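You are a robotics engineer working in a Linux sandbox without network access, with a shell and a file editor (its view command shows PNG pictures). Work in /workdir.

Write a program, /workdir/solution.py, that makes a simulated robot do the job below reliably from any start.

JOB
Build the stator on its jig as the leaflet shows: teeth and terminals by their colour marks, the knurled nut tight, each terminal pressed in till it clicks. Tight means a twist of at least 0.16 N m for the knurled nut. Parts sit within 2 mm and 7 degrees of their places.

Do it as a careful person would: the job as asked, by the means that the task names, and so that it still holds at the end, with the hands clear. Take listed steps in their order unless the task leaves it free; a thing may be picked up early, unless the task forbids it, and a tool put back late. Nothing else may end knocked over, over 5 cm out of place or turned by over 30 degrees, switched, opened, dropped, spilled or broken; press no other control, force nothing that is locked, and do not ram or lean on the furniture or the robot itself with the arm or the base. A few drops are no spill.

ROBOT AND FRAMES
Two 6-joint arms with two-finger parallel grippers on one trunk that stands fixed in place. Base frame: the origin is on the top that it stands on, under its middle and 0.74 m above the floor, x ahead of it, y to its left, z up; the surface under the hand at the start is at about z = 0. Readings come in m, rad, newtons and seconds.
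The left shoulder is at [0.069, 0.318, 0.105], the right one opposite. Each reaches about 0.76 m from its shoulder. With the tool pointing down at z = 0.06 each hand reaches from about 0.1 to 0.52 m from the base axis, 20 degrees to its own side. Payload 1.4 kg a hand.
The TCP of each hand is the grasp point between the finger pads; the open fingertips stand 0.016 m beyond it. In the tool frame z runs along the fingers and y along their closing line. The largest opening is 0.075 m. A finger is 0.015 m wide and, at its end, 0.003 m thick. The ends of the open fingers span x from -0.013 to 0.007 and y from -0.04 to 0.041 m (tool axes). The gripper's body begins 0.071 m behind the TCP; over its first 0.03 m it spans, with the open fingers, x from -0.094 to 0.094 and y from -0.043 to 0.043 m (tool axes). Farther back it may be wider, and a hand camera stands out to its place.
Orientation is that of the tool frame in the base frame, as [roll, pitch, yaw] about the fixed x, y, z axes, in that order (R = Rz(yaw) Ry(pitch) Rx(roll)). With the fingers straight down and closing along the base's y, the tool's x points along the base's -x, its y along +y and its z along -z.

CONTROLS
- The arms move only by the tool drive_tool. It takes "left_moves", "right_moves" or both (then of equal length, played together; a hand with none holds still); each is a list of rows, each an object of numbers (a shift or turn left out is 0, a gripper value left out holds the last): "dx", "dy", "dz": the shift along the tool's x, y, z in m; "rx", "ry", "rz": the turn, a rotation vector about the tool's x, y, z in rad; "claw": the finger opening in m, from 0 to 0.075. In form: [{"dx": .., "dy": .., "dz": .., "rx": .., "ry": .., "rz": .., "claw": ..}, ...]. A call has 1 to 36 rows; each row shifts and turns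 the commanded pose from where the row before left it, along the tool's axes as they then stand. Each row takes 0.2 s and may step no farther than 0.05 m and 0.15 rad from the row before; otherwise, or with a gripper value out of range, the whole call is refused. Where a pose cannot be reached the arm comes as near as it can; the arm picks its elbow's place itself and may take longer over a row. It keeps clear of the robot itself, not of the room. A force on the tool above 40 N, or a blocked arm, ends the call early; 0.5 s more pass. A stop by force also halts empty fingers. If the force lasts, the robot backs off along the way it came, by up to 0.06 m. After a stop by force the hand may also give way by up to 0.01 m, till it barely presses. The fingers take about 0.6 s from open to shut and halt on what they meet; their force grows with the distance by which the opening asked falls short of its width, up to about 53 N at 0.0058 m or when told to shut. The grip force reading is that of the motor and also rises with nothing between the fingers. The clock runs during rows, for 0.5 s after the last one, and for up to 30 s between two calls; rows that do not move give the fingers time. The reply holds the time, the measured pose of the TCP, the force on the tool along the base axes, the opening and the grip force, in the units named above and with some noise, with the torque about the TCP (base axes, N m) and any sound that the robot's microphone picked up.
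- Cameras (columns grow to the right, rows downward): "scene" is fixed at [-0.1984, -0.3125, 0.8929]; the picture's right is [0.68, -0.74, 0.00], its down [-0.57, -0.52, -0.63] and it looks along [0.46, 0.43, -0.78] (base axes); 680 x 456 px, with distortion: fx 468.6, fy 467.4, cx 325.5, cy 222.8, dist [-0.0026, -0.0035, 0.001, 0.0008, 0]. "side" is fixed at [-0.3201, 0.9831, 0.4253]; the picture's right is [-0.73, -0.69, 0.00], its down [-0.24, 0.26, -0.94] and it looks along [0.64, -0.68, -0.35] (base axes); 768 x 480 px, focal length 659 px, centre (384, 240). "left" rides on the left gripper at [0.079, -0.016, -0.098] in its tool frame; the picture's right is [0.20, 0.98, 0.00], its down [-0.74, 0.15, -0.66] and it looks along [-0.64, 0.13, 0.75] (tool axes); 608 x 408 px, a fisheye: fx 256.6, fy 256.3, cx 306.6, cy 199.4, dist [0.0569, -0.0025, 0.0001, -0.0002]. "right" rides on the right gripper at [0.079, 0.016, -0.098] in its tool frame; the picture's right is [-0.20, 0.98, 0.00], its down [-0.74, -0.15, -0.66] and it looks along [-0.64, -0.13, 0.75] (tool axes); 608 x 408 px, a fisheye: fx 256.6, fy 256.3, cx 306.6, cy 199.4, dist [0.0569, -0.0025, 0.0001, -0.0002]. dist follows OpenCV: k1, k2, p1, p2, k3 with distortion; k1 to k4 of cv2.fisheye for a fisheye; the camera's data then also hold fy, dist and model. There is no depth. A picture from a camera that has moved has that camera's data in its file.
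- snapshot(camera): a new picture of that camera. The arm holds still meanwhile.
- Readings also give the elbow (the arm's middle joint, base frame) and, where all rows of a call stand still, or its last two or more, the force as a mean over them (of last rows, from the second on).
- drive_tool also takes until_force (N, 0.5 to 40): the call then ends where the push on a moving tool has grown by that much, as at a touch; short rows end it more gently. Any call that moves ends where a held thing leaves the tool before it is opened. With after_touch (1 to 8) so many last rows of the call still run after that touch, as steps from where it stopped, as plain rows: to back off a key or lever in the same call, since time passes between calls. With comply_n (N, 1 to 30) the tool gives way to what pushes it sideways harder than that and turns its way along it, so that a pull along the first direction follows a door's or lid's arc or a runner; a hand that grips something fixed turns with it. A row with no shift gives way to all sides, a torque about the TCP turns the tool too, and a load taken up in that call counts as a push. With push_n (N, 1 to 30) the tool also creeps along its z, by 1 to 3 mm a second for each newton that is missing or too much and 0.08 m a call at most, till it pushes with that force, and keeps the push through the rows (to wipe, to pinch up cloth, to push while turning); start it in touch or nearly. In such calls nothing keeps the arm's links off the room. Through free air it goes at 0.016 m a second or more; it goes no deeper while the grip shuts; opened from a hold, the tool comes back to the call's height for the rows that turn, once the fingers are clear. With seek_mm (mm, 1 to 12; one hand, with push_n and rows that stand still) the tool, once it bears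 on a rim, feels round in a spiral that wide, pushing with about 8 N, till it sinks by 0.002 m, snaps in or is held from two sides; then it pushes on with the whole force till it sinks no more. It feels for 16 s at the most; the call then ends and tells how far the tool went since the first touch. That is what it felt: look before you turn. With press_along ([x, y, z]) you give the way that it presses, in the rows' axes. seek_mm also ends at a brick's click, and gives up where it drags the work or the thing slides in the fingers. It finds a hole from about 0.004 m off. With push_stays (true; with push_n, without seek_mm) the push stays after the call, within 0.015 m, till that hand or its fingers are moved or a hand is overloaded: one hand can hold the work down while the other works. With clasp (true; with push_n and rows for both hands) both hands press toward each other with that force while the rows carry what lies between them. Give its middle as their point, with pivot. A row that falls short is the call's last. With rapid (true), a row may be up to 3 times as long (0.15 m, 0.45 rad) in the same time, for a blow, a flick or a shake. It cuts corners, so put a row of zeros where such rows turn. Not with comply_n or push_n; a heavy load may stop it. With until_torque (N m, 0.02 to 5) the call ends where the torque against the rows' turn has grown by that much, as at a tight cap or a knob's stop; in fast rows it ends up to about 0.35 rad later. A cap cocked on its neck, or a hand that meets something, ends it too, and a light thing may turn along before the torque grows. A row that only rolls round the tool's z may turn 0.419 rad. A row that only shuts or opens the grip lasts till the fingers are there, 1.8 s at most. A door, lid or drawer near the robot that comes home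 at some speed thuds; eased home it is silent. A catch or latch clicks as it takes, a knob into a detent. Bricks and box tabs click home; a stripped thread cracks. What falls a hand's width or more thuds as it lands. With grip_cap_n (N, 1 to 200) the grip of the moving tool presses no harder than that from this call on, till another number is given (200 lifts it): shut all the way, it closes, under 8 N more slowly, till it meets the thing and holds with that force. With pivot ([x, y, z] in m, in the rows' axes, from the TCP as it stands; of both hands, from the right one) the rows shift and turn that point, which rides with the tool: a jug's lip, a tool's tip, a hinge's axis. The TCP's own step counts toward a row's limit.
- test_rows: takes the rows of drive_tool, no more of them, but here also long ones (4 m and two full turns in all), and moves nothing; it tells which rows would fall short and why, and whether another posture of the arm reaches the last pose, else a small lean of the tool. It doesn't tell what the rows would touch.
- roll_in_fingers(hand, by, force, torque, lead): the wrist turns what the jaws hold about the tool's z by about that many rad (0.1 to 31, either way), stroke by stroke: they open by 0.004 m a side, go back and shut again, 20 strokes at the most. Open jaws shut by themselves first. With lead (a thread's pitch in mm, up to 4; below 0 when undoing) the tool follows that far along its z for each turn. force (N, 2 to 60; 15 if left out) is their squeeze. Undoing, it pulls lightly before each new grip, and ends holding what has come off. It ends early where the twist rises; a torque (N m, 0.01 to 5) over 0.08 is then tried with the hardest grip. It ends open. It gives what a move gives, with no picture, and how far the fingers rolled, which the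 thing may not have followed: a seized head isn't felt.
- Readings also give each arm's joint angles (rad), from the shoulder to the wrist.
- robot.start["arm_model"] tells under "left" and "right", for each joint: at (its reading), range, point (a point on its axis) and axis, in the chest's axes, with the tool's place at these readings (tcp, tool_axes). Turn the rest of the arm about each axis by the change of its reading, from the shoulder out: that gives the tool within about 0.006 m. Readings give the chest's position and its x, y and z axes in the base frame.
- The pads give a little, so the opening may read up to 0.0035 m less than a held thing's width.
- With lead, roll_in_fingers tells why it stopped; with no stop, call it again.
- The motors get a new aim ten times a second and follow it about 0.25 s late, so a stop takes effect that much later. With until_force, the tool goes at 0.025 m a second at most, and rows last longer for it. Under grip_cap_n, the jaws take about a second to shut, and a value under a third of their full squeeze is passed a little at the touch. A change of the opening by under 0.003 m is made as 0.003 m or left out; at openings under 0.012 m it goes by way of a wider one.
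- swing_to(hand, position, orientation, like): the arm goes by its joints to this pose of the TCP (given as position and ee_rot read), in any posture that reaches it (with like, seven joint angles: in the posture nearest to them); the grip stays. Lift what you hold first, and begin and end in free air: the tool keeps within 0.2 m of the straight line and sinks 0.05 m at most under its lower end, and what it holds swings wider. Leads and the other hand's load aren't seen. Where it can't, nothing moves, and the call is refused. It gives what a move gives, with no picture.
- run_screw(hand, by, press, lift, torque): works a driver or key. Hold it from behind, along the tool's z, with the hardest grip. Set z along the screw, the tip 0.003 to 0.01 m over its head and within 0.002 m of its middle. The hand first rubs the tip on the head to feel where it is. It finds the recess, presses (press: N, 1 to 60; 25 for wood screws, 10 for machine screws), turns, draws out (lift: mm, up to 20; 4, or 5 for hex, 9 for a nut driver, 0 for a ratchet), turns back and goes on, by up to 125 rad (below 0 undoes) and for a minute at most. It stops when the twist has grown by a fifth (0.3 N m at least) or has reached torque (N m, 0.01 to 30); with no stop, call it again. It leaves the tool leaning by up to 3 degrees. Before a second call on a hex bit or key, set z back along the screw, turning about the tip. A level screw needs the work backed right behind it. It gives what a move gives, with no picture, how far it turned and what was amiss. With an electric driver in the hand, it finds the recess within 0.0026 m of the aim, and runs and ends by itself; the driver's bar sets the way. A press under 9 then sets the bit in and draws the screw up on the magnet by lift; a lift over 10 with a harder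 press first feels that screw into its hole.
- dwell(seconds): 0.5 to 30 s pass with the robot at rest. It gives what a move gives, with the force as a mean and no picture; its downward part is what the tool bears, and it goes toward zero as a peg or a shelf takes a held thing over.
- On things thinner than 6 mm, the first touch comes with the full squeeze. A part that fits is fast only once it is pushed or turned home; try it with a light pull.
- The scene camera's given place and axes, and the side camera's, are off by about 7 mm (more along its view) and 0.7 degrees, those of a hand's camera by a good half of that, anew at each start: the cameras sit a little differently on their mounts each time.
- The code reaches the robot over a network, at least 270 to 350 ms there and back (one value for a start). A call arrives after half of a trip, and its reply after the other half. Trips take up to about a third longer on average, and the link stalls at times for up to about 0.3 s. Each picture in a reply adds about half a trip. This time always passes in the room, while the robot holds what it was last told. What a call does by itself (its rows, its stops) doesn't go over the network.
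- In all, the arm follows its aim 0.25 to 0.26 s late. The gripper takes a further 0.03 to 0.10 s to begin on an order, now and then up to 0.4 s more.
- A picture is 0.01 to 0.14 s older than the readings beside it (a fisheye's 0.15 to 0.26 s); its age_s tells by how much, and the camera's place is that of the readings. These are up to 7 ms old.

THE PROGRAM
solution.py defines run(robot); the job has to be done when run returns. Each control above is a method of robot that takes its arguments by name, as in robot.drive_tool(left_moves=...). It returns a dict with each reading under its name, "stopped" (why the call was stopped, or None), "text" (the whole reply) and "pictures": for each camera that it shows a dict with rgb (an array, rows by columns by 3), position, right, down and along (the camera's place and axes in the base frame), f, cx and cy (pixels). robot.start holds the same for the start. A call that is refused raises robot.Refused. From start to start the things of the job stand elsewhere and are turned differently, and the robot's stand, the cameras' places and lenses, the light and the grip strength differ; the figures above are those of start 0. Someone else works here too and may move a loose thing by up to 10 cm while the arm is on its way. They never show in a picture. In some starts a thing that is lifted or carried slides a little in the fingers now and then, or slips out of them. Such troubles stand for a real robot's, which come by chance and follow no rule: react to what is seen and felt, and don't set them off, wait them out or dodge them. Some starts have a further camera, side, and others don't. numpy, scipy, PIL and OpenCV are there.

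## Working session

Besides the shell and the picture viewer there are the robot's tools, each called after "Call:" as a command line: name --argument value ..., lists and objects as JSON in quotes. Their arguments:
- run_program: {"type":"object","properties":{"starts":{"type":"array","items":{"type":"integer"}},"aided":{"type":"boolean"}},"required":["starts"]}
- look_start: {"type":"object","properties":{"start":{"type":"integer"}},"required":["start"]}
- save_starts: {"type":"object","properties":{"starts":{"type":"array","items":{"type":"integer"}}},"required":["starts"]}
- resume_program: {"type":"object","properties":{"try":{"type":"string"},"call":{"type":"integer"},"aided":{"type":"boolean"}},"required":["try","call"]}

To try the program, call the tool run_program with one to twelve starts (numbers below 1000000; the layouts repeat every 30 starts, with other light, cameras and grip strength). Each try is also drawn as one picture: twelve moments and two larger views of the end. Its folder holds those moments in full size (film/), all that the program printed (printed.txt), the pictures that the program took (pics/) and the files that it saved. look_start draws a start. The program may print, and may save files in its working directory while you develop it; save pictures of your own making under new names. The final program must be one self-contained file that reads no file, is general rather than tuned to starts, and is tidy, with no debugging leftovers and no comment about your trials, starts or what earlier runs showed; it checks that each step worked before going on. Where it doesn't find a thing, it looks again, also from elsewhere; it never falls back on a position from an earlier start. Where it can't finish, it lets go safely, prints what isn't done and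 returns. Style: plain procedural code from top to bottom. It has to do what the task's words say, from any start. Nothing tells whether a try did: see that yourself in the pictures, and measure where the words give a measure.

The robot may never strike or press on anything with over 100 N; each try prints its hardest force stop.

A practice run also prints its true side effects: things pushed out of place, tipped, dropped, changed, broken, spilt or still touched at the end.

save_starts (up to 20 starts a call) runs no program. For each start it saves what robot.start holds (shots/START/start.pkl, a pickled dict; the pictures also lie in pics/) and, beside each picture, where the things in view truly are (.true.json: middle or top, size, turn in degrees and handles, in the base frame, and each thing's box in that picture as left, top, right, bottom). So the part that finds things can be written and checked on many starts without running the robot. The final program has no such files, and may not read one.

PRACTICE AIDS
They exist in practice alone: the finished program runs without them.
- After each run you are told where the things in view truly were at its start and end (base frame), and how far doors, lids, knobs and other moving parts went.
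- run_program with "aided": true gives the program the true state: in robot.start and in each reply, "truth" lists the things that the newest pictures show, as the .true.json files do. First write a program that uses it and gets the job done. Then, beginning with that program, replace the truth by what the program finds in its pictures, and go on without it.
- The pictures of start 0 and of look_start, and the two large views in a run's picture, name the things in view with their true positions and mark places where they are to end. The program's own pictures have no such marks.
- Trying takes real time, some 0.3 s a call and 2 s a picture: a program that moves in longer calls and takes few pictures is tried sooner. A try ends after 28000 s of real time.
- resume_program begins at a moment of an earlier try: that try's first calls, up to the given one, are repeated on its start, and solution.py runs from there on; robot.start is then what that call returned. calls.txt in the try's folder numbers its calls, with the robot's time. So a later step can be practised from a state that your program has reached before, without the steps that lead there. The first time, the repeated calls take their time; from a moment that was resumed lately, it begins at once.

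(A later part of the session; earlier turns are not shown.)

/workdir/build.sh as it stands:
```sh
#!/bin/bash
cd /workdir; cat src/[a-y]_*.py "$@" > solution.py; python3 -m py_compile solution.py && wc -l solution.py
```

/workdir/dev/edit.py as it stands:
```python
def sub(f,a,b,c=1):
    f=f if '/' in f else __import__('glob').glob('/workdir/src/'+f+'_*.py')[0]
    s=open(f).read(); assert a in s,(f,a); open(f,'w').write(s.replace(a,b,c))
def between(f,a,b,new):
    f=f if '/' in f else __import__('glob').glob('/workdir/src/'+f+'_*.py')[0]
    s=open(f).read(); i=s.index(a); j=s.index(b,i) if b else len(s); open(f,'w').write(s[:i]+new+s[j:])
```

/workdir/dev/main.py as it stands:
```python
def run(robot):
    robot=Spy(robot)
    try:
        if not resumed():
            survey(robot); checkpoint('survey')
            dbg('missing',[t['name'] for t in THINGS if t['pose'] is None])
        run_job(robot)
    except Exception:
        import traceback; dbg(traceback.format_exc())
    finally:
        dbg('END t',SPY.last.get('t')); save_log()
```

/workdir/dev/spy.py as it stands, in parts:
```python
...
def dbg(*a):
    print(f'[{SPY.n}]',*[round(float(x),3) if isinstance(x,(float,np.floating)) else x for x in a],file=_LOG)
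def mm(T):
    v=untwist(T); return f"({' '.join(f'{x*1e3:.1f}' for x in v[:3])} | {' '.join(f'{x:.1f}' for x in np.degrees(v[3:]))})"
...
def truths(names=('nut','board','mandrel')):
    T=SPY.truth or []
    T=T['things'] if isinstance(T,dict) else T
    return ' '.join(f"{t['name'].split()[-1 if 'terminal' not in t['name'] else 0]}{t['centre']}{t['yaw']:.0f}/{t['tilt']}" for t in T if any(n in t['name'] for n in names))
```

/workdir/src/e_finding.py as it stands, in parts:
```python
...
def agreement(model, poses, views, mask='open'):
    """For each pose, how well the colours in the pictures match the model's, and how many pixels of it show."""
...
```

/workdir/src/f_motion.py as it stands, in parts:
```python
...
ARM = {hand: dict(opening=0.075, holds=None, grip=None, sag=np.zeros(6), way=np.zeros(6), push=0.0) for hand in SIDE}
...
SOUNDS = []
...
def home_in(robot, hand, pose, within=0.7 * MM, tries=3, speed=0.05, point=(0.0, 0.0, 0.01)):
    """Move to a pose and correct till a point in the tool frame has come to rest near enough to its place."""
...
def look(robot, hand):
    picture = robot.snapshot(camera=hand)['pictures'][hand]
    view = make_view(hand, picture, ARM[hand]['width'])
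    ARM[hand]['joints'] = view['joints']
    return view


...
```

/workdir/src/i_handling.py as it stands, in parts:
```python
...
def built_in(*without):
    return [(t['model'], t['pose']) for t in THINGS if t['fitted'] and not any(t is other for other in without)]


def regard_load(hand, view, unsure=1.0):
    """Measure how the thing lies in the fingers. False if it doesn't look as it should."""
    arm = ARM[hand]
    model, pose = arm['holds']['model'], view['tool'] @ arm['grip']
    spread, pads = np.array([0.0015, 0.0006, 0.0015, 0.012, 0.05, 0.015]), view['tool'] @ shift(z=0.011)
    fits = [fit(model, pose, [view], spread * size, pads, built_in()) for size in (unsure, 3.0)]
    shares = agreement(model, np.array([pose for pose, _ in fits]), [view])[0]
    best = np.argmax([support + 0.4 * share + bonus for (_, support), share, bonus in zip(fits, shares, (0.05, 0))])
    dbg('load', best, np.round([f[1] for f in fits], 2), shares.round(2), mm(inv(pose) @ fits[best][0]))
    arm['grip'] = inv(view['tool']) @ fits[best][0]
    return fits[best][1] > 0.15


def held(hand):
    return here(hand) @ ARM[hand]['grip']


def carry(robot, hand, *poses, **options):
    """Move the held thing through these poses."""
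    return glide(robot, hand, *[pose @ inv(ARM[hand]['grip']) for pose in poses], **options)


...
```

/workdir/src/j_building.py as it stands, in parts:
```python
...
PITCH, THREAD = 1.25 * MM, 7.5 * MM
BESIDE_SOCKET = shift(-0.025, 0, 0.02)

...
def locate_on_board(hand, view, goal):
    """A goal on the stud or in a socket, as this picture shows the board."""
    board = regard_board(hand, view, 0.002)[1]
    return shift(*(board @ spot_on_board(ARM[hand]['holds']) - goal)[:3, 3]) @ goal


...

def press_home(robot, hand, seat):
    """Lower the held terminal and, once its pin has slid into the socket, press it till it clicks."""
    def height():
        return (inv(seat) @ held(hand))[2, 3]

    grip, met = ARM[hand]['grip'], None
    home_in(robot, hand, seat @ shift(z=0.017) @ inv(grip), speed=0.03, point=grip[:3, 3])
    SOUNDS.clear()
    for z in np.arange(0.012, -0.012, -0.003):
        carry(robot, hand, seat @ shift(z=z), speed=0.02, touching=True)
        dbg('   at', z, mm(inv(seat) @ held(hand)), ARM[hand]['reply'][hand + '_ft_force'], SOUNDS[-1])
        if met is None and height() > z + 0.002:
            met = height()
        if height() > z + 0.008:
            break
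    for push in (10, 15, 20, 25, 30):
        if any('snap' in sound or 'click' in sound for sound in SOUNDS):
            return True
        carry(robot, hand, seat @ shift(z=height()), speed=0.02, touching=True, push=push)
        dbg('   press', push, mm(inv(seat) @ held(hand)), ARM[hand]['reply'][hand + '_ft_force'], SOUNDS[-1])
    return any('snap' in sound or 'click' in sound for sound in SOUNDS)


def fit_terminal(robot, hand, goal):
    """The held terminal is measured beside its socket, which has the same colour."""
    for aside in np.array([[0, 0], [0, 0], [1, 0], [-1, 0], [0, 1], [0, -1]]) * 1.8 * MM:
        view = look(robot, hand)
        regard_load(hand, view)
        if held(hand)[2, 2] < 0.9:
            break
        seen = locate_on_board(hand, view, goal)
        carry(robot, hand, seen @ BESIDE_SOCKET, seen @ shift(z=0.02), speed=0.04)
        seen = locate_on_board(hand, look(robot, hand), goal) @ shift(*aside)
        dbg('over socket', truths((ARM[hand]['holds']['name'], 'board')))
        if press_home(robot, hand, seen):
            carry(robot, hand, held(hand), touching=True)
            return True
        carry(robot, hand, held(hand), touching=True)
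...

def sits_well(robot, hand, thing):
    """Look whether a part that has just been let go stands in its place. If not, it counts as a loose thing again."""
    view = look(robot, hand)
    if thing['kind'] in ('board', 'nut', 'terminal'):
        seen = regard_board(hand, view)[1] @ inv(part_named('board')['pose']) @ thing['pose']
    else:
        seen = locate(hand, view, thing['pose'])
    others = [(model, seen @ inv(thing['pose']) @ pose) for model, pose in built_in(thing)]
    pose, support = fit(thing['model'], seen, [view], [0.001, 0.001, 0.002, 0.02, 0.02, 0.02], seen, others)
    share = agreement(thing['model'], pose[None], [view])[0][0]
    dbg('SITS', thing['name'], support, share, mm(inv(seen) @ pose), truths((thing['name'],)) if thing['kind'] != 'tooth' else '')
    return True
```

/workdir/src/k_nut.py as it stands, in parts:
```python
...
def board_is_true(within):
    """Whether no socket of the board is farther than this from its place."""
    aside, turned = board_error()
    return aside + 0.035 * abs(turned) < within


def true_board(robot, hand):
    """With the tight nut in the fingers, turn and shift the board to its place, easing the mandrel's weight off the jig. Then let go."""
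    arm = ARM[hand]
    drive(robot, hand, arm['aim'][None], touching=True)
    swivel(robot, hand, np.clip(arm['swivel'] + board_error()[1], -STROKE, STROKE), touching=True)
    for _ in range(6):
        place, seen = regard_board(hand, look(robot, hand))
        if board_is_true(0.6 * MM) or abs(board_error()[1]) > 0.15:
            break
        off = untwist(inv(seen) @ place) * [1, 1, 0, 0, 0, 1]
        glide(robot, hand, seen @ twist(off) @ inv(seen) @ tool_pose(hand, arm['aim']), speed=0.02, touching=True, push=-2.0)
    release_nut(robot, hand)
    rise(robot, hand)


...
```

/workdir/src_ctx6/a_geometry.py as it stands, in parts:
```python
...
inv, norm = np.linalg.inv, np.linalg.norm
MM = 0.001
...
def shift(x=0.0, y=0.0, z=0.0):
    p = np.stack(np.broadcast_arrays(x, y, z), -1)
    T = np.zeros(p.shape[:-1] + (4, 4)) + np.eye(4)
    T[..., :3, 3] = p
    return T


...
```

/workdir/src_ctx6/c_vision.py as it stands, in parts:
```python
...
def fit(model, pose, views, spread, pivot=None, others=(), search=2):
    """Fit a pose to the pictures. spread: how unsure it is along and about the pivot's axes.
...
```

```bash
cd /workdir && awk '/^\[749\]/{f=1} f' runs/031_start2/debug.txt | grep -v "locate\|travel\|home\|  at \|down" | sed 's/mandrel\[.*board\[/board[/; s/ nut\[.*//' | cut -c1-130 | grep -v "press 1\|press 2" | head -130; cat t40.py
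```

```text
[753]    press 30 (-2.4 -0.3 -5.7 | 0.5 1.0 -0.6) [0.2, -0.8, 29.7] 
[756] load 0 [0.58 0.54] [0.9 0.9] (-0.0 -0.0 -0.0 | -0.0 -0.0 0.0)
[756] board 0.427 (1.1 -0.9 1.1 | -0.0 -0.0 -14.8) board[0.291, 0.024, 0.084]-104/0
[758] board 0.394 (1.2 -0.9 1.5 | -0.0 -0.0 -14.7) board[0.291, 0.024, 0.084]-104/0
[758] over socket board[0.291, 0.024, 0.084]-104/0
[768]    press 30 (-3.1 0.7 2.6 | 0.3 1.2 -0.4) [-1.0, -0.3, 30.9] 
[771] load 0 [0.56 0.53] [0.91 0.9 ] (0.0 0.0 -0.1 | -0.0 -0.1 0.0)
[771] board 0.414 (1.0 -0.4 1.0 | -0.0 -0.0 -13.9) board[0.291, 0.025, 0.084]-104/0
[773] board 0.406 (1.0 -0.3 1.1 | -0.0 -0.0 -13.7) board[0.291, 0.025, 0.084]-104/0
[773] over socket board[0.291, 0.025, 0.084]-104/0
[782]    press 30 (-2.7 1.1 2.0 | 0.5 0.8 -0.3) [0.3, -0.5, 30.1] 
[785] load 0 [0.61 0.55] [0.9 0.9] (0.3 -0.1 0.0 | 0.0 -0.3 -0.0)
[785] board 0.424 (1.0 0.2 1.0 | -0.0 -0.0 -14.2) board[0.291, 0.025, 0.084]-104/0
[787] board 0.39 (1.2 0.4 0.8 | -0.0 -0.0 -14.0) board[0.291, 0.025, 0.084]-104/0
[787] over socket board[0.291, 0.025, 0.084]-104/0
[799]    press 30 (-2.9 2.9 -5.2 | 1.1 0.8 -0.2) [-0.2, -0.7, 31.5] 
[801] MISHAP the yellow terminal doesn't go in
[804] load 1 [0.58 0.64] [0.89 0.89] (-3.2 0.2 -1.8 | 0.0 6.1 -0.1)
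[810] inspect yellow terminal 0.675 0.978 (1.4 0.5 -3.8 | 0.3 -0.2 -0.0)
[810] PLAN right yellow terminal [ 0.385 -0.253  0.011] lying 0 13 [ 0.295 -0.002  0.08 ]
[812] inspect yellow terminal 0.683 0.979 (0.2 0.3 -0.4 | 0.8 -0.3 -0.0)
[819] inspect yellow terminal 0.705 0.957 (0.1 0.7 0.0 | 0.9 -0.1 -0.0)
[819] grip off (0.1 0.2 -0.7 | 0.5 0.1 0.5)
[820] shut 0.011 57.7
[822] load 0 [0.68 0.69] [0.88 0.89] (0.1 -0.3 0.1 | 0.3 -0.8 -0.1)
[824] load 1 [0.33 0.48] [0.9 0.9] (4.6 -0.2 4.1 | 0.3 -10.1 0.0)
[824] board 0.453 (1.6 -1.3 1.1 | -0.0 -0.0 -15.7) board[0.291, 0.024, 0.084]-106/0
[826] board 0.394 (1.2 -1.4 1.3 | -0.0 -0.0 -15.5) board[0.291, 0.024, 0.084]-106/0
[826] over socket board[0.291, 0.024, 0.084]-106/0
[839]    press 30 (-3.0 2.6 0.6 | 0.9 0.9 -0.2) [1.1, 1.1, 29.3] 
[842] load 0 [0.51 0.51] [0.91 0.91] (0.4 0.0 -0.5 | 0.0 -0.8 0.0)
[842] board 0.414 (1.0 -1.2 0.9 | -0.0 -0.0 -17.3) board[0.291, 0.024, 0.084]-107/0
[844] board 0.382 (0.7 -1.1 1.0 | -0.0 -0.0 -17.1) board[0.291, 0.024, 0.084]-107/0
[844] over socket board[0.291, 0.024, 0.084]-107/0
[856]    press 30 (-2.7 1.0 0.3 | 0.2 1.1 0.1) [0.9, 0.9, 30.7] 
[859] load 0 [0.63 0.59] [0.91 0.91] (0.6 0.0 -0.5 | 0.0 -1.3 -0.0)
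[859] board 0.43 (1.2 -0.6 1.1 | -0.0 -0.0 -18.3) board[0.291, 0.024, 0.084]-108/0
[861] board 0.368 (0.8 -0.6 0.9 | -0.0 -0.0 -17.9) board[0.291, 0.024, 0.084]-108/0
[861] over socket board[0.291, 0.024, 0.084]-108/0
[874]    press 30 (-1.2 1.1 -6.4 | 0.4 0.6 -0.2) [0.8, 0.8, 28.0] 
[877] load 0 [0.6  0.56] [0.9 0.9] (-0.2 0.1 -0.2 | 0.0 0.3 0.0)
[877] board 0.428 (1.0 -1.4 1.0 | -0.0 -0.0 -17.4) board[0.291, 0.023, 0.084]-107/0
[879] board 0.38 (0.8 -1.7 1.1 | -0.0 -0.0 -17.3) board[0.291, 0.023, 0.084]-107/0
[879] over socket board[0.291, 0.023, 0.084]-107/0
[892]    press 30 (-2.5 1.0 -0.3 | 0.1 1.1 0.1) [0.5, -1.1, 29.3] 
[895] load 0 [0.61 0.58] [0.9 0.9] (0.2 -0.0 -0.0 | 0.1 -0.1 -0.0)
[895] board 0.382 (0.9 -0.8 1.5 | -0.0 -0.0 -18.0) board[0.291, 0.024, 0.084]-108/0
[897] board 0.372 (0.8 -0.8 0.9 | -0.0 -0.0 -17.8) board[0.291, 0.024, 0.084]-108/0
[897] over socket board[0.291, 0.024, 0.084]-108/0
[909]    press 30 (-2.8 1.5 -0.6 | -0.1 1.3 -0.1) [-0.1, -0.1, 31.6] 
[912] load 0 [0.57 0.54] [0.91 0.91] (-0.1 0.2 -0.1 | 0.0 -0.1 0.0)
[912] board 0.392 (0.8 -0.4 0.9 | -0.0 -0.0 -18.3) board[0.291, 0.025, 0.084]-108/0
[914] board 0.365 (0.6 -0.1 0.8 | -0.0 -0.0 -18.1) board[0.291, 0.025, 0.084]-108/0
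[914] over socket board[0.291, 0.025, 0.084]-108/0
[927]    press 30 (-2.4 2.5 -0.6 | 0.3 1.2 0.3) [0.0, 1.1, 29.9] 
[929] MISHAP the yellow terminal doesn't go in
[931] load 1 [0.36 0.57] [0.9  0.91] (-5.6 -0.1 1.6 | 0.3 10.6 -0.3)
[939] inspect yellow terminal 0.699 0.977 (1.3 0.7 -1.2 | 0.0 -0.3 0.0)
[939] PLAN right yellow terminal [ 0.386 -0.251  0.011] lying 0 13 [ 0.292 -0.003  0.08 ]
[941] inspect yellow terminal 0.721 0.976 (0.2 0.2 -1.8 | -0.3 -0.3 0.0)
[948] inspect yellow terminal 0.697 0.959 (0.0 0.5 1.9 | 0.8 0.3 -0.0)
[948] grip off (0.0 -0.8 -1.5 | 0.1 -0.3 0.7)
[949] shut 0.011 57.8
[951] load 1 [0.7  0.75] [0.91 0.91] (-0.2 0.0 1.2 | 1.2 -0.6 -0.3)
[953] load 0 [0.41 0.44] [0.91 0.9 ] (1.7 0.0 0.8 | -0.0 -3.5 0.1)
[953] board 0.445 (0.9 -1.1 0.9 | -0.0 -0.0 -18.3) board[0.291, 0.024, 0.084]-108/0
[955] board 0.404 (0.9 -1.1 1.0 | 0.0 -0.0 -18.1) board[0.291, 0.024, 0.084]-108/0
[955] over socket board[0.291, 0.024, 0.084]-108/0
[964]   call drive_tool right {} t 1795.3 F [-2.8, 0.1, 6.9] w 0.011 {'heard': 'snap'}
[969] board 0.407 (1.0 -0.4 0.5 | 0.0 0.0 -17.3) board[0.291, 0.024, 0.084]-107/0
[969] SITS yellow terminal 0.27 0.923 (0.3 0.6 0.9 | -0.0 0.0 -0.0) 
[969] == checkpoint fitted yellow terminal t 1802.2
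[971] rivals [0.75 0.64] [0.97 0.96]
[971] inspect red terminal 0.753 0.968 (-4.0 -2.0 -3.7 | -0.9 0.0 0.0)
[971] PLAN right red terminal [ 0.14  -0.45   0.011] lying 7 None [ 0.13  -0.008  0.006]
[973] inspect red terminal 0.608 0.941 (-1.8 0.9 0.5 | 0.7 -0.0 0.0)
[979] inspect red terminal 0.328 0.913 (-0.2 0.5 -0.0 | -0.3 0.0 0.0)
[979] grip off (0.6 0.9 0.5 | 0.1 0.1 0.2)
[980] shut 0.011 58.0
[982] load 0 [0.29 0.33] [0.87 0.88] (0.1 -0.1 -0.2 | -0.1 -2.1 -0.0)
[984] load 0 [0.39 0.4 ] [0.94 0.94] (0.0 -0.0 -0.0 | -0.1 -0.2 -0.0)
[991] inspect red terminal 0.701 0.94 (0.7 0.5 -0.1 | -0.3 0.1 0.0)
[991] PLAN left red terminal [0.129 0.01  0.007] lying 0 6 [0.25 0.04 0.08]
[995] inspect red terminal 0.588 0.946 (-1.0 -0.8 -1.2 | 0.6 -0.1 -0.0)
[1002] inspect red terminal 0.515 0.661 (-0.5 -0.5 0.3 | -0.7 0.0 0.0)
[1002] grip off (0.2 0.2 -0.3 | -0.7 -0.2 0.1)
[1003] shut 0.011 57.4
[1005] load 0 [0.54 0.54] [0.88 0.9 ] (-0.1 -0.3 0.3 | 0.1 1.3 -0.1)
[1007] load 0 [0.69 0.71] [0.72 0.72] (-0.1 -0.1 -0.1 | -0.1 0.6 0.0)
[1007] board 0.487 (0.7 0.1 1.1 | -0.0 0.0 -17.6) board[0.291, 0.024, 0.084]-107/0
[1009] board 0.501 (-0.7 -0.3 3.8 | -0.0 -0.0 -17.9) board[0.291, 0.024, 0.084]-107/0
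[1009] over socket board[0.291, 0.024, 0.084]-107/0 red[0.258, 0.036, 0.119]60/2
[1020]   call drive_tool left {} t 1898.0 F [1.6, -2.0, 14.6] w 0.011 {'heard': 'snap'}
[1025] board 0.52 (0.5 -1.2 0.2 | -0.0 -0.0 -12.8) board[0.291, 0.024, 0.084]-104/0
[1025] SITS red terminal 0.48 0.671 (0.2 -0.8 1.0 | 0.1 -0.1 0.0) red[0.257, 0.032, 0.096]59/0
[1025] == checkpoint fitted red terminal t 1905.1
[1027] board 0.558 (0.7 -1.4 -0.0 | -0.0 0.0 -13.9) board[0.291, 0.024, 0.084]-104/0
[1027] ALIGN (np.float64(0.001524387700282682), np.float64(-0.2425374010625633)) 0.004
[1029] board 0.556 (0.8 -1.3 -0.1 | 0.0 0.0 -13.9) board[0.291, 0.024, 0.084]-104/0
[1029] nut 0.481 (0.2 0.1 -1.0 | 0.0 0.0 -0.0)
[1034] board 0.61 (-0.2 -1.4 0.0 | 0.0 0.0 -0.2) board[0.29, 0.023, 0.084]-91/0
[1036] board 0.622 (-0.5 -0.9 0.3 | -0.0 0.0 0.1) board[0.289, 0.024, 0.084]-90/0
[1038] board 0.62 (-0.4 -1.1 0.3 | -0.0 0.0 0.2) board[0.29, 0.024, 0.084]-90/0
[1040] board 0.602 (-0.1 -0.8 0.3 | -0.0 0.0 0.4) board[0.29, 0.024, 0.084]-90/0
[1042] board 0.587 (0.0 -0.6 0.4 | -0.0 0.0 0.3) board[0.29, 0.024, 0.084]-90/1
[1044] board 0.595 (0.2 -0.4 0.3 | -0.0 0.0 -0.1) board[0.29, 0.024, 0.084]-90/1
[1050] board 0.569 (0.1 -0.7 -0.1 | -0.0 0.0 -0.5) board[0.29, 0.024, 0.084]-90/0
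[1050] ALIGN (np.float64(0.00066990113214726), np.float64(-0.008626064890876634)) 0.004
[1051] END t 1943.7
# zoom on a named thing in logged pictures: t40.py run n:name ...   (top: plain, bottom: overlay of the state before the picture was used)
exec(open('/workdir/dev/showlog.py').read())
a=sys.argv[1:]; L=load_log(a[0]); ims=[]; ov=[]
for item in a[1:]:
    n,name=item.split(':'); v=view_of(L[int(n)]); t=next(t for t in THINGS if t['name'].startswith(name) and t['kind']=='terminal'); h=v['hand']
    holder=[k for k in SIDE if ARM[k]['holds'] is t]
    pose=(v['tool'] if holder[0]==h else here(holder[0]))@ARM[holder[0]]['grip'] if holder else t['pose']
    c=pixels(v,apply(pose,t['model']['middle'])); S=4.5; x,y=(c*S).astype(int)
    for out,items in ((ims,[]),(ov,[(t['model'],pose)]+[(b['model'],b['pose']) for b in THINGS if b['kind']=='board'])):
        im=cv2.copyMakeBorder(overlay(v,S,items),150,150,150,150,0)[y:y+300,x:x+300].copy(); cv2.putText(im,n,(5,15),0,0.5,(255,255,255)); out.append(im)
sheet(ims+ov,len(ims))
```

```bash
cd /workdir && python3 t40.py 031 700:yellow 702:yellow 704:yellow 822:yellow 824:yellow >/dev/null
```

```text
(no output)
```

View /workdir/v/a.png

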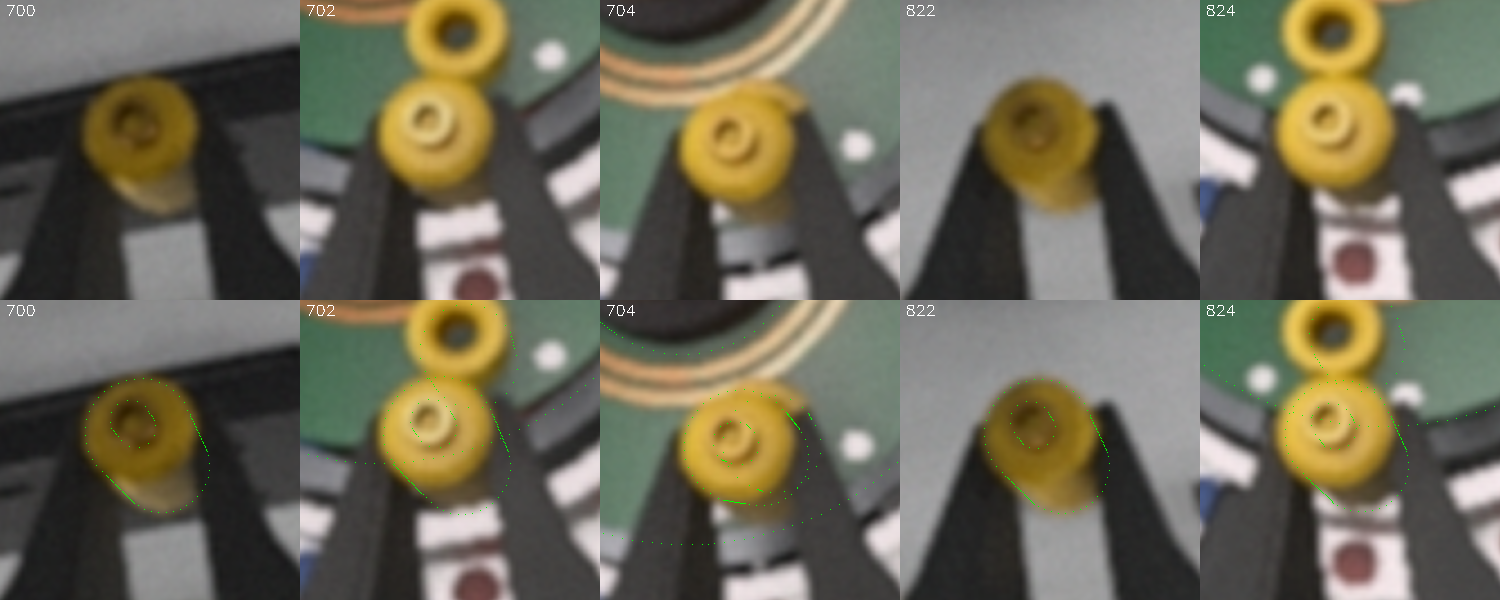

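```bash
cd /workdir && python3 - <<'E'
exec(open('/workdir/dev/edit.py').read())
between('i','def regard_load(','def held(','''def regard_load(hand, view, unsure=1.0):
    """Measure how the thing lies in the fingers: near where it was, or farther off if it has slid. False if it doesn't look as it should.
    A terminal shows end-on, where its edges may mislead; only its colour tells that it has slid."""
    arm = ARM[hand]
    model, pose, end_on = arm['holds']['model'], view['tool'] @ arm['grip'], arm['holds']['kind'] == 'terminal'
    spread, pads = np.array([0.0015, 0.0006, 0.0015, 0.012, 0.05, 0.015]), view['tool'] @ shift(z=0.011)
    poses, supports = zip(*[fit(model, pose, [view], spread * size, pads, built_in())
                            for size in (unsure * np.array([1, 1, 1, 1, 0.2 if end_on else 1, 1]), 3.0)])
    shares = agreement(model, np.array(poses), [view])[0]
    best = np.argmax((shares + [0.08, 0]) if end_on else (supports + 0.4 * shares + [0.05, 0]))
    dbg('load', best, np.round(supports, 2), shares.round(2), mm(inv(pose) @ poses[best]))
    arm['grip'] = inv(view['tool']) @ poses[best]
    return supports[best] > 0.15


''')
between('j','def press_home(','def sits_well(','''def press_home(robot, hand, seat):
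    """Lower the held terminal till it meets something, and press it till it clicks. False if it doesn't."""
    def height():
        return (inv(seat) @ held(hand))[2, 3]

    grip = ARM[hand]['grip']
    home_in(robot, hand, seat @ shift(z=0.017) @ inv(grip), speed=0.03, point=grip[:3, 3])
    SOUNDS.clear()
    for z in np.arange(0.011, -0.012, -0.003):
        carry(robot, hand, seat @ shift(z=z), speed=0.02, touching=True)
        dbg('   at', z, mm(inv(seat) @ held(hand)), ARM[hand]['reply'][hand + '_ft_force'], SOUNDS[-1])
        if height() > z + 0.006:
            break
    for push in (5, 10, 15, 20, 25):
        if not any('snap' in sound for sound in SOUNDS):
            carry(robot, hand, seat @ shift(z=height() - 2 * MM), speed=0.02, touching=True, push=push)
            dbg('   press', push, mm(inv(seat) @ held(hand)), ARM[hand]['reply'][hand + '_ft_force'], SOUNDS[-1])
    carry(robot, hand, seat @ shift(z=height()), speed=0.02, touching=True)
    return any('snap' in sound for sound in SOUNDS)


def fit_terminal(robot, hand, goal):
    """The held terminal is looked at beside its socket, which has the same colour."""
    for aside in np.array([[0, 0], [1, 0], [-1, 0], [0, 0.8], [0, -0.8]]) * 1.8 * MM:
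        view = look(robot, hand)
        regard_load(hand, view, 0.0)
        seen = locate_on_board(hand, view, goal)
        carry(robot, hand, seen @ BESIDE_SOCKET, seen @ shift(z=0.02), speed=0.04)
        seen = locate_on_board(hand, look(robot, hand), goal) @ shift(*aside)
        dbg('over socket', truths((ARM[hand]['holds']['name'], 'board')))
        if press_home(robot, hand, seen):
            return True
        carry(robot, hand, seen @ shift(z=0.02), seen @ BESIDE_SOCKET, speed=0.03)
    return False


''')
sub('j',"BESIDE_SOCKET = shift(-0.025, 0, 0.02)","BESIDE_SOCKET = shift(-0.03, 0, 0.02)")
sub('k',"board_is_true(0.6 * MM)","board_is_true(0.7 * MM)")
E
./build.sh dev/spy.py dev/main.py; cat dev/lib.py
```

```text
2028 solution.py
import glob as _g
for _f in sorted(_g.glob('/workdir/src/[a-z]_*.py'))+['/workdir/dev/parts.py','/workdir/dev/tools.py']: exec(compile(open(_f).read(),_f,'exec'))
```

Call:
run_program --starts '[3,4,6,7,8,10]' --aided true

```text
start 3: the program ran to its end; ended at 1531 s after 808 calls; force stops 0; side effects: none; picture: runs/032_start3/film.png
truly, at the start (base frame, m): red wound tooth middle [0.11, 0.005, 0.031], turned 157.0 degrees; red wound tooth middle [0.392, 0.09, 0.031], turned -69.0 degrees; yellow wound tooth middle [0.059, -0.099, 0.031], turned -19.0 degrees; yellow wound tooth middle [0.4, 0.157, 0.031], turned -6.0 degrees; blue wound tooth middle [0.472, 0.019, 0.031], turned -76.0 degrees; blue wound tooth middle [0.382, 0.294, 0.031], turned 92.0 degrees; red wound tooth middle [0.17, 0.014, 0.031], turned -21.0 degrees; yellow wound tooth middle [0.438, -0.031, 0.031], turned 81.0 degrees; yellow wound tooth middle [0.156, 0.132, 0.031], turned 78.0 degrees; blue wound tooth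 middle [0.396, 0.359, 0.031], turned 56.0 degrees; blue wound tooth middle [0.41, 0.006, 0.01], turned 130.0 degrees; stator sleeve middle [0.243, 0.483, 0.015], turned -34.0 degrees; centring mandrel middle [0.427, 0.232, 0.041], turned -83.0 degrees; connection board middle [0.405, -0.166, 0.008], turned -25.0 degrees; knurled nut middle [0.474, -0.293, 0.01], turned -164.0 degrees; red terminal middle [0.203, -0.342, 0.006], turned 131.0 degrees
truly, at the end (base frame, m): red wound tooth middle [0.279, 0.065, 0.046], turned 105.0 degrees; red wound tooth middle [0.301, -0.015, 0.046], turned -74.0 degrees; yellow wound tooth middle [0.329, 0.014, 0.046], turned -16.0 degrees; yellow wound tooth middle [0.25, 0.015, 0.046], turned -165.0 degrees; blue wound tooth middle [0.261, -0.004, 0.046], turned -134.0 degrees; blue wound tooth middle [0.301, 0.065, 0.046], turned 75.0 degrees; red wound tooth middle [0.261, 0.055, 0.046], turned 135.0 degrees; red wound tooth middle [0.319, -0.004, 0.046], turned -45.0 degrees; yellow wound tooth middle [0.25, 0.036, 0.046], turned 165.0 degrees; yellow wound tooth middle [0.33, 0.035, 0.046], turned 15.0 degrees; blue wound tooth middle [0.32, 0.054, 0.046], turned 45.0 degrees; blue wound tooth middle [0.279, -0.015, 0.046], turned -105.0 degrees; stator sleeve middle [0.289, 0.026, 0.039], turned 93.0 degrees; centring mandrel middle [0.29, 0.025, 0.065], turned -148.0 degrees; connection board middle [0.29, 0.026, 0.084], turned -90.0 degrees; knurled nut middle [0.29, 0.025, 0.102], turned 59.0 degrees
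jig at [0.284 0.026], calibrated to 0.82 px
not done: []

start 4: the program ran to its end; ended at 1493 s after 798 calls; force stops 0; side effects: none; picture: runs/032_start4/film.png
truly, at the start (base frame, m): red wound tooth middle [0.495, -0.464, 0.031], turned 27.0 degrees; red wound tooth middle [0.399, 0.126, 0.031], turned -9.0 degrees; yellow wound tooth middle [0.142, -0.232, 0.031], turned 178.0 degrees; yellow wound tooth middle [0.125, -0.147, 0.031], turned 110.0 degrees; blue wound tooth middle [0.421, -0.272, 0.031], turned -51.0 degrees; blue wound tooth middle [0.177, 0.061, 0.031], turned -150.0 degrees; red wound tooth middle [0.108, -0.066, 0.031], turned 91.0 degrees; red wound tooth middle [0.393, -0.194, 0.031], turned -136.0 degrees; yellow wound tooth middle [0.441, -0.168, 0.031], turned 72.0 degrees; yellow wound tooth middle [0.172, -0.485, 0.031], turned -113.0 degrees; blue wound tooth middle [0.258, -0.074, 0.016], turned 121.0 degrees; blue wound tooth middle [0.123, -0.435, 0.031], turned -52.0 degrees; stator sleeve middle [0.427, 0.268, 0.015], turned 44.0 degrees; centring mandrel middle [0.414, -0.019, 0.041], turned 2.0 degrees; connection board middle [0.409, -0.367, 0.008], turned -86.0 degrees; knurled nut middle [0.425, -0.516, 0.01], turned 76.0 degrees
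truly, at the end (base frame, m): red wound tooth middle [0.261, -0.146, 0.046], turned 135.0 degrees; red wound tooth middle [0.319, -0.204, 0.046], turned -44.0 degrees; yellow wound tooth middle [0.25, -0.185, 0.046], turned -165.0 degrees; blue wound tooth middle [0.279, -0.215, 0.046], turned -105.0 degrees; blue wound tooth middle [0.301, -0.135, 0.046], turned 76.0 degrees; red wound tooth middle [0.28, -0.135, 0.046], turned 105.0 degrees; red wound tooth middle [0.301, -0.215, 0.046], turned -74.0 degrees; yellow wound tooth middle [0.25, -0.164, 0.046], turned 165.0 degrees; yellow wound tooth middle [0.33, -0.165, 0.046], turned 15.0 degrees; blue wound tooth middle [0.319, -0.146, 0.046], turned 45.0 degrees; blue wound tooth middle [0.26, -0.204, 0.046], turned -135.0 degrees; stator sleeve middle [0.29, -0.176, 0.039], turned -90.0 degrees; centring mandrel middle [0.29, -0.175, 0.065], turned 19.0 degrees; connection board middle [0.291, -0.174, 0.084], turned -90.0 degrees; knurled nut middle [0.29, -0.175, 0.102], turned 115.0 degrees; red terminal middle [0.256, -0.175, 0.096], turned -103.0 degrees
jig at [ 0.295 -0.168], calibrated to 0.64 px
the red terminal isn't where it was seen
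not done: []

start 6: the program ran to its end; ended at 541 s after 253 calls; force stops 0; side effects: none; picture: runs/032_start6/film.png
truly, at the start (base frame, m): red wound tooth middle [0.047, -0.15, 0.031], turned -142.0 degrees; red wound tooth middle [0.078, -0.046, 0.031], turned -45.0 degrees; yellow wound tooth middle [0.283, -0.674, 0.031], turned -180.0 degrees; yellow wound tooth middle [0.071, 0.171, 0.031], turned -129.0 degrees; blue wound tooth middle [0.069, -0.506, 0.031], turned -17.0 degrees; blue wound tooth middle [0.189, 0.165, 0.031], turned -47.0 degrees; red wound tooth middle [0.407, -0.314, 0.031], turned -12.0 degrees; red wound tooth middle [0.4, -0.146, 0.031], turned -63.0 degrees; yellow wound tooth middle [0.13, -0.134, 0.011], turned 12.0 degrees; yellow wound tooth middle [0.138, -0.646, 0.031], turned 7.0 degrees; blue wound tooth middle [0.362, -0.201, 0.011], turned -16.0 degrees; blue wound tooth middle [0.084, -0.556, 0.031], turned -66.0 degrees; stator sleeve middle [0.342, 0.193, 0.015], turned -164.0 degrees; centring mandrel middle [0.332, -0.049, 0.041], turned -177.0 degrees; connection board middle [0.376, -0.4, 0.008], turned -78.0 degrees; knurled nut middle [0.322, -0.53, 0.01], turned -81.0 degrees
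truly, at the end (base frame, m): red wound tooth middle [0.23, -0.186, 0.046], turned 104.0 degrees; red wound tooth middle [0.37, -0.265, 0.011], turned -59.0 degrees; yellow wound tooth middle [0.283, -0.674, 0.031], turned -180.0 degrees; yellow wound tooth middle [0.071, 0.171, 0.031], turned -129.0 degrees; blue wound tooth middle [0.069, -0.506, 0.031], turned -17.0 degrees; blue wound tooth middle [0.189, 0.165, 0.031], turned -47.0 degrees; red wound tooth middle [0.25, -0.265, 0.046], turned -75.0 degrees; red wound tooth middle [0.269, -0.254, 0.046], turned -45.0 degrees; yellow wound tooth middle [0.13, -0.134, 0.011], turned 12.0 degrees; yellow wound tooth middle [0.138, -0.646, 0.031], turned 7.0 degrees; blue wound tooth middle [0.362, -0.201, 0.011], turned -16.0 degrees; blue wound tooth middle [0.084, -0.556, 0.031], turned -66.0 degrees; stator sleeve middle [0.342, 0.193, 0.015], turned -164.0 degrees; centring mandrel middle [0.332, -0.049, 0.041], turned -177.0 degrees; connection board middle [0.376, -0.4, 0.008], turned -78.0 degrees; knurled nut middle [0.322, -0.53, 0.01], turned -81.0 degrees
jig at [ 0.238 -0.224], calibrated to 0.75 px
the red tooth isn't where it was seen
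the red tooth lies otherwise than it seemed
the fingers missed the red tooth
the red tooth lies otherwise than it seemed
the red tooth lies otherwise than it seemed
the red tooth has slipped out of the fingers
the red tooth lies otherwise than it seemed
the fingers missed the red tooth
the red tooth lies otherwise than it seemed
the fingers missed the red tooth
the fingers missed the red tooth
the fingers missed the red tooth
not done: ['red tooth', 'yellow tooth', 'blue tooth', 'sleeve', 'mandrel', 'board', 'nut', 'tightening', 'blue terminal', 'yellow terminal', 'red terminal']

start 7: the program ran to its end; ended at 1517 s after 790 calls; force stops 0; side effects: none; picture: runs/032_start7/film.png
truly, at the start (base frame, m): red wound tooth middle [0.42, -0.081, 0.031], turned -77.0 degrees; red wound tooth middle [0.117, -0.052, 0.031], turned -146.0 degrees; yellow wound tooth middle [0.057, -0.476, 0.031], turned 78.0 degrees; yellow wound tooth middle [0.363, 0.001, 0.031], turned -69.0 degrees; blue wound tooth middle [0.339, -0.522, 0.031], turned 3.0 degrees; blue wound tooth middle [0.167, -0.018, 0.031], turned -168.0 degrees; red wound tooth middle [0.149, 0.174, 0.031], turned 1.0 degrees; red wound tooth middle [0.533, -0.504, 0.031], turned 174.0 degrees; yellow wound tooth middle [0.318, -0.075, 0.031], turned 142.0 degrees; yellow wound tooth middle [0.11, -0.466, 0.031], turned -63.0 degrees; blue wound tooth middle [0.37, 0.091, 0.031], turned 130.0 degrees; blue wound tooth middle [0.306, -0.4, 0.011], turned 162.0 degrees; stator sleeve middle [0.508, 0.119, 0.015], turned -27.0 degrees; centring mandrel middle [0.153, -0.155, 0.041], turned 93.0 degrees; connection board middle [0.369, -0.685, 0.008], turned -98.0 degrees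; knurled nut middle [0.466, -0.513, 0.01], turned 104.0 degrees
truly, at the end (base frame, m): red wound tooth middle [0.301, -0.215, 0.046], turned -75.0 degrees; red wound tooth middle [0.261, -0.146, 0.046], turned 134.0 degrees; yellow wound tooth middle [0.33, -0.165, 0.046], turned 15.0 degrees; yellow wound tooth middle [0.33, -0.186, 0.046], turned -15.0 degrees; blue wound tooth middle [0.32, -0.146, 0.046], turned 45.0 degrees; blue wound tooth middle [0.3, -0.136, 0.046], turned 75.0 degrees; red wound tooth middle [0.319, -0.204, 0.046], turned -45.0 degrees; red wound tooth middle [0.279, -0.136, 0.046], turned 105.0 degrees; yellow wound tooth middle [0.251, -0.165, 0.046], turned 165.0 degrees; yellow wound tooth middle [0.25, -0.186, 0.046], turned -165.0 degrees; blue wound tooth middle [0.261, -0.204, 0.046], turned -135.0 degrees; blue wound tooth middle [0.279, -0.215, 0.046], turned -105.0 degrees; stator sleeve middle [0.29, -0.176, 0.039], turned -90.0 degrees; centring mandrel middle [0.29, -0.174, 0.065], turned 65.0 degrees; connection board middle [0.291, -0.174, 0.084], turned -90.0 degrees; knurled nut middle [0.29, -0.174, 0.102], turned 156.0 degrees
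jig at [ 0.276 -0.179], calibrated to 0.79 px
the blue tooth has slipped out of the fingers
the blue terminal isn't where it was seen
not done: []

start 8: the program ran to its end; ended at 1687 s after 852 calls; force stops 0; side effects: none; picture: runs/032_start8/film.png
truly, at the start (base frame, m): red wound tooth middle [0.132, -0.125, 0.031], turned -176.0 degrees; red wound tooth middle [0.105, -0.032, 0.031], turned -165.0 degrees; yellow wound tooth middle [0.36, -0.099, 0.01], turned 171.0 degrees; yellow wound tooth middle [0.138, 0.144, 0.031], turned 118.0 degrees; blue wound tooth middle [0.151, -0.062, 0.031], turned 164.0 degrees; blue wound tooth middle [0.342, 0.184, 0.031], turned 177.0 degrees; red wound tooth middle [0.158, -0.011, 0.031], turned 11.0 degrees; red wound tooth middle [0.168, 0.048, 0.031], turned 13.0 degrees; yellow wound tooth middle [0.475, 0.01, 0.031], turned -120.0 degrees; yellow wound tooth middle [0.418, 0.051, 0.031], turned -5.0 degrees; blue wound tooth middle [0.409, 0.158, 0.031], turned -164.0 degrees; blue wound tooth middle [0.307, -0.091, 0.018], turned -90.0 degrees; stator sleeve middle [0.289, 0.438, 0.015], turned -145.0 degrees; centring mandrel middle [0.066, 0.143, 0.041], turned 32.0 degrees; connection board middle [0.437, -0.169, 0.008], turned 178.0 degrees; knurled nut middle [0.433, -0.343, 0.01], turned 105.0 degrees
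truly, at the end (base frame, m): red wound tooth middle [0.261, 0.055, 0.046], turned 135.0 degrees; red wound tooth middle [0.319, -0.004, 0.046], turned -46.0 degrees; yellow wound tooth middle [0.33, 0.014, 0.046], turned -15.0 degrees; yellow wound tooth middle [0.25, 0.015, 0.046], turned -164.0 degrees; blue wound tooth middle [0.28, -0.015, 0.046], turned -105.0 degrees; blue wound tooth middle [0.301, 0.065, 0.046], turned 75.0 degrees; red wound tooth middle [0.3, -0.014, 0.046], turned -75.0 degrees; red wound tooth middle [0.279, 0.065, 0.046], turned 105.0 degrees; yellow wound tooth middle [0.25, 0.036, 0.046], turned 165.0 degrees; yellow wound tooth middle [0.33, 0.035, 0.046], turned 15.0 degrees; blue wound tooth middle [0.261, -0.004, 0.046], turned -136.0 degrees; blue wound tooth middle [0.32, 0.054, 0.046], turned 45.0 degrees; stator sleeve middle [0.291, 0.025, 0.039], turned 90.0 degrees; centring mandrel middle [0.29, 0.026, 0.065], turned 6.0 degrees; connection board middle [0.289, 0.026, 0.084], turned -90.0 degrees; knurled nut middle [0.29, 0.026, 0.102], turned 26.0 degrees
jig at [0.274 0.021], calibrated to 0.77 px
the yellow tooth has slipped out of the fingers
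the blue tooth isn't where it was seen
there is no way to take a blue tooth
the blue tooth lies otherwise than it seemed
the board isn't where it was seen
there is no way to take a blue terminal
there is no way to take a blue terminal
there is no way to take a blue terminal
there is no way to take a blue terminal
there is no way to take a blue terminal
there is no way to take a blue terminal
there is no way to take a blue terminal
there is no way to take a blue terminal
there is no way to take a blue terminal
there is no way to take a blue terminal
there is no way to take a blue terminal
there is no way to take a blue terminal
not done: ['blue terminal', 'yellow terminal', 'red terminal']

start 10: the program ran to its end; ended at 563 s after 269 calls; force stops 0; side effects: none; picture: runs/032_start10/film.png
truly, at the start (base frame, m): red wound tooth middle [0.154, 0.004, 0.031], turned 69.0 degrees; red wound tooth middle [0.267, 0.643, 0.031], turned -107.0 degrees; yellow wound tooth middle [0.149, -0.077, 0.031], turned -16.0 degrees; yellow wound tooth middle [0.204, 0.538, 0.031], turned -76.0 degrees; blue wound tooth middle [0.091, -0.147, 0.031], turned -143.0 degrees; blue wound tooth middle [0.408, 0.189, 0.031], turned -157.0 degrees; red wound tooth middle [0.373, 0.446, 0.031], turned 44.0 degrees; red wound tooth middle [0.346, 0.12, 0.016], turned -113.0 degrees; yellow wound tooth middle [0.458, 0.484, 0.031], turned 0.0 degrees; yellow wound tooth middle [0.193, -0.273, 0.031], turned 126.0 degrees; blue wound tooth middle [0.376, 0.396, 0.031], turned -104.0 degrees; blue wound tooth middle [0.145, 0.193, 0.031], turned 155.0 degrees; stator sleeve middle [0.411, 0.655, 0.015], turned 112.0 degrees; centring mandrel middle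 [0.394, 0.101, 0.041], turned 17.0 degrees; connection board middle [0.472, -0.035, 0.008], turned -65.0 degrees; knurled nut middle [0.482, -0.158, 0.01], turned -117.0 degrees
truly, at the end (base frame, m): red wound tooth middle [0.319, 0.196, 0.046], turned -46.0 degrees; red wound tooth middle [0.301, 0.185, 0.046], turned -76.0 degrees; yellow wound tooth middle [0.149, -0.077, 0.031], turned -16.0 degrees; yellow wound tooth middle [0.204, 0.538, 0.031], turned -76.0 degrees; blue wound tooth middle [0.091, -0.147, 0.031], turned -143.0 degrees; blue wound tooth middle [0.408, 0.189, 0.031], turned -157.0 degrees; red wound tooth middle [0.261, 0.254, 0.046], turned 135.0 degrees; red wound tooth middle [0.346, 0.12, 0.016], turned -113.0 degrees; yellow wound tooth middle [0.458, 0.484, 0.031], turned 0.0 degrees; yellow wound tooth middle [0.193, -0.273, 0.031], turned 126.0 degrees; blue wound tooth middle [0.376, 0.396, 0.031], turned -104.0 degrees; blue wound tooth middle [0.145, 0.193, 0.031], turned 155.0 degrees; stator sleeve middle [0.411, 0.655, 0.015], turned 112.0 degrees; centring mandrel middle [0.394, 0.101, 0.041], turned 17.0 degrees; connection board middle [0.472, -0.035, 0.008], turned -65.0 degrees; red terminal middle [0.386, -0.208, 0.006], turned 140.0 degrees
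jig at [0.284 0.227], calibrated to 0.86 px
there is no way to take a red tooth
the red tooth isn't where it was seen
the red tooth isn't where it was seen
the red tooth isn't where it was seen
there is no way to take a red tooth
there is no way to take a red tooth
the red tooth isn't where it was seen
the red tooth isn't where it was seen
the red tooth isn't where it was seen
the red tooth isn't where it was seen
the red tooth isn't where it was seen
the red tooth isn't where it was seen
not done: ['red tooth', 'yellow tooth', 'blue tooth', 'sleeve', 'mandrel', 'board', 'nut', 'tightening', 'blue terminal', 'yellow terminal', 'red terminal']
```

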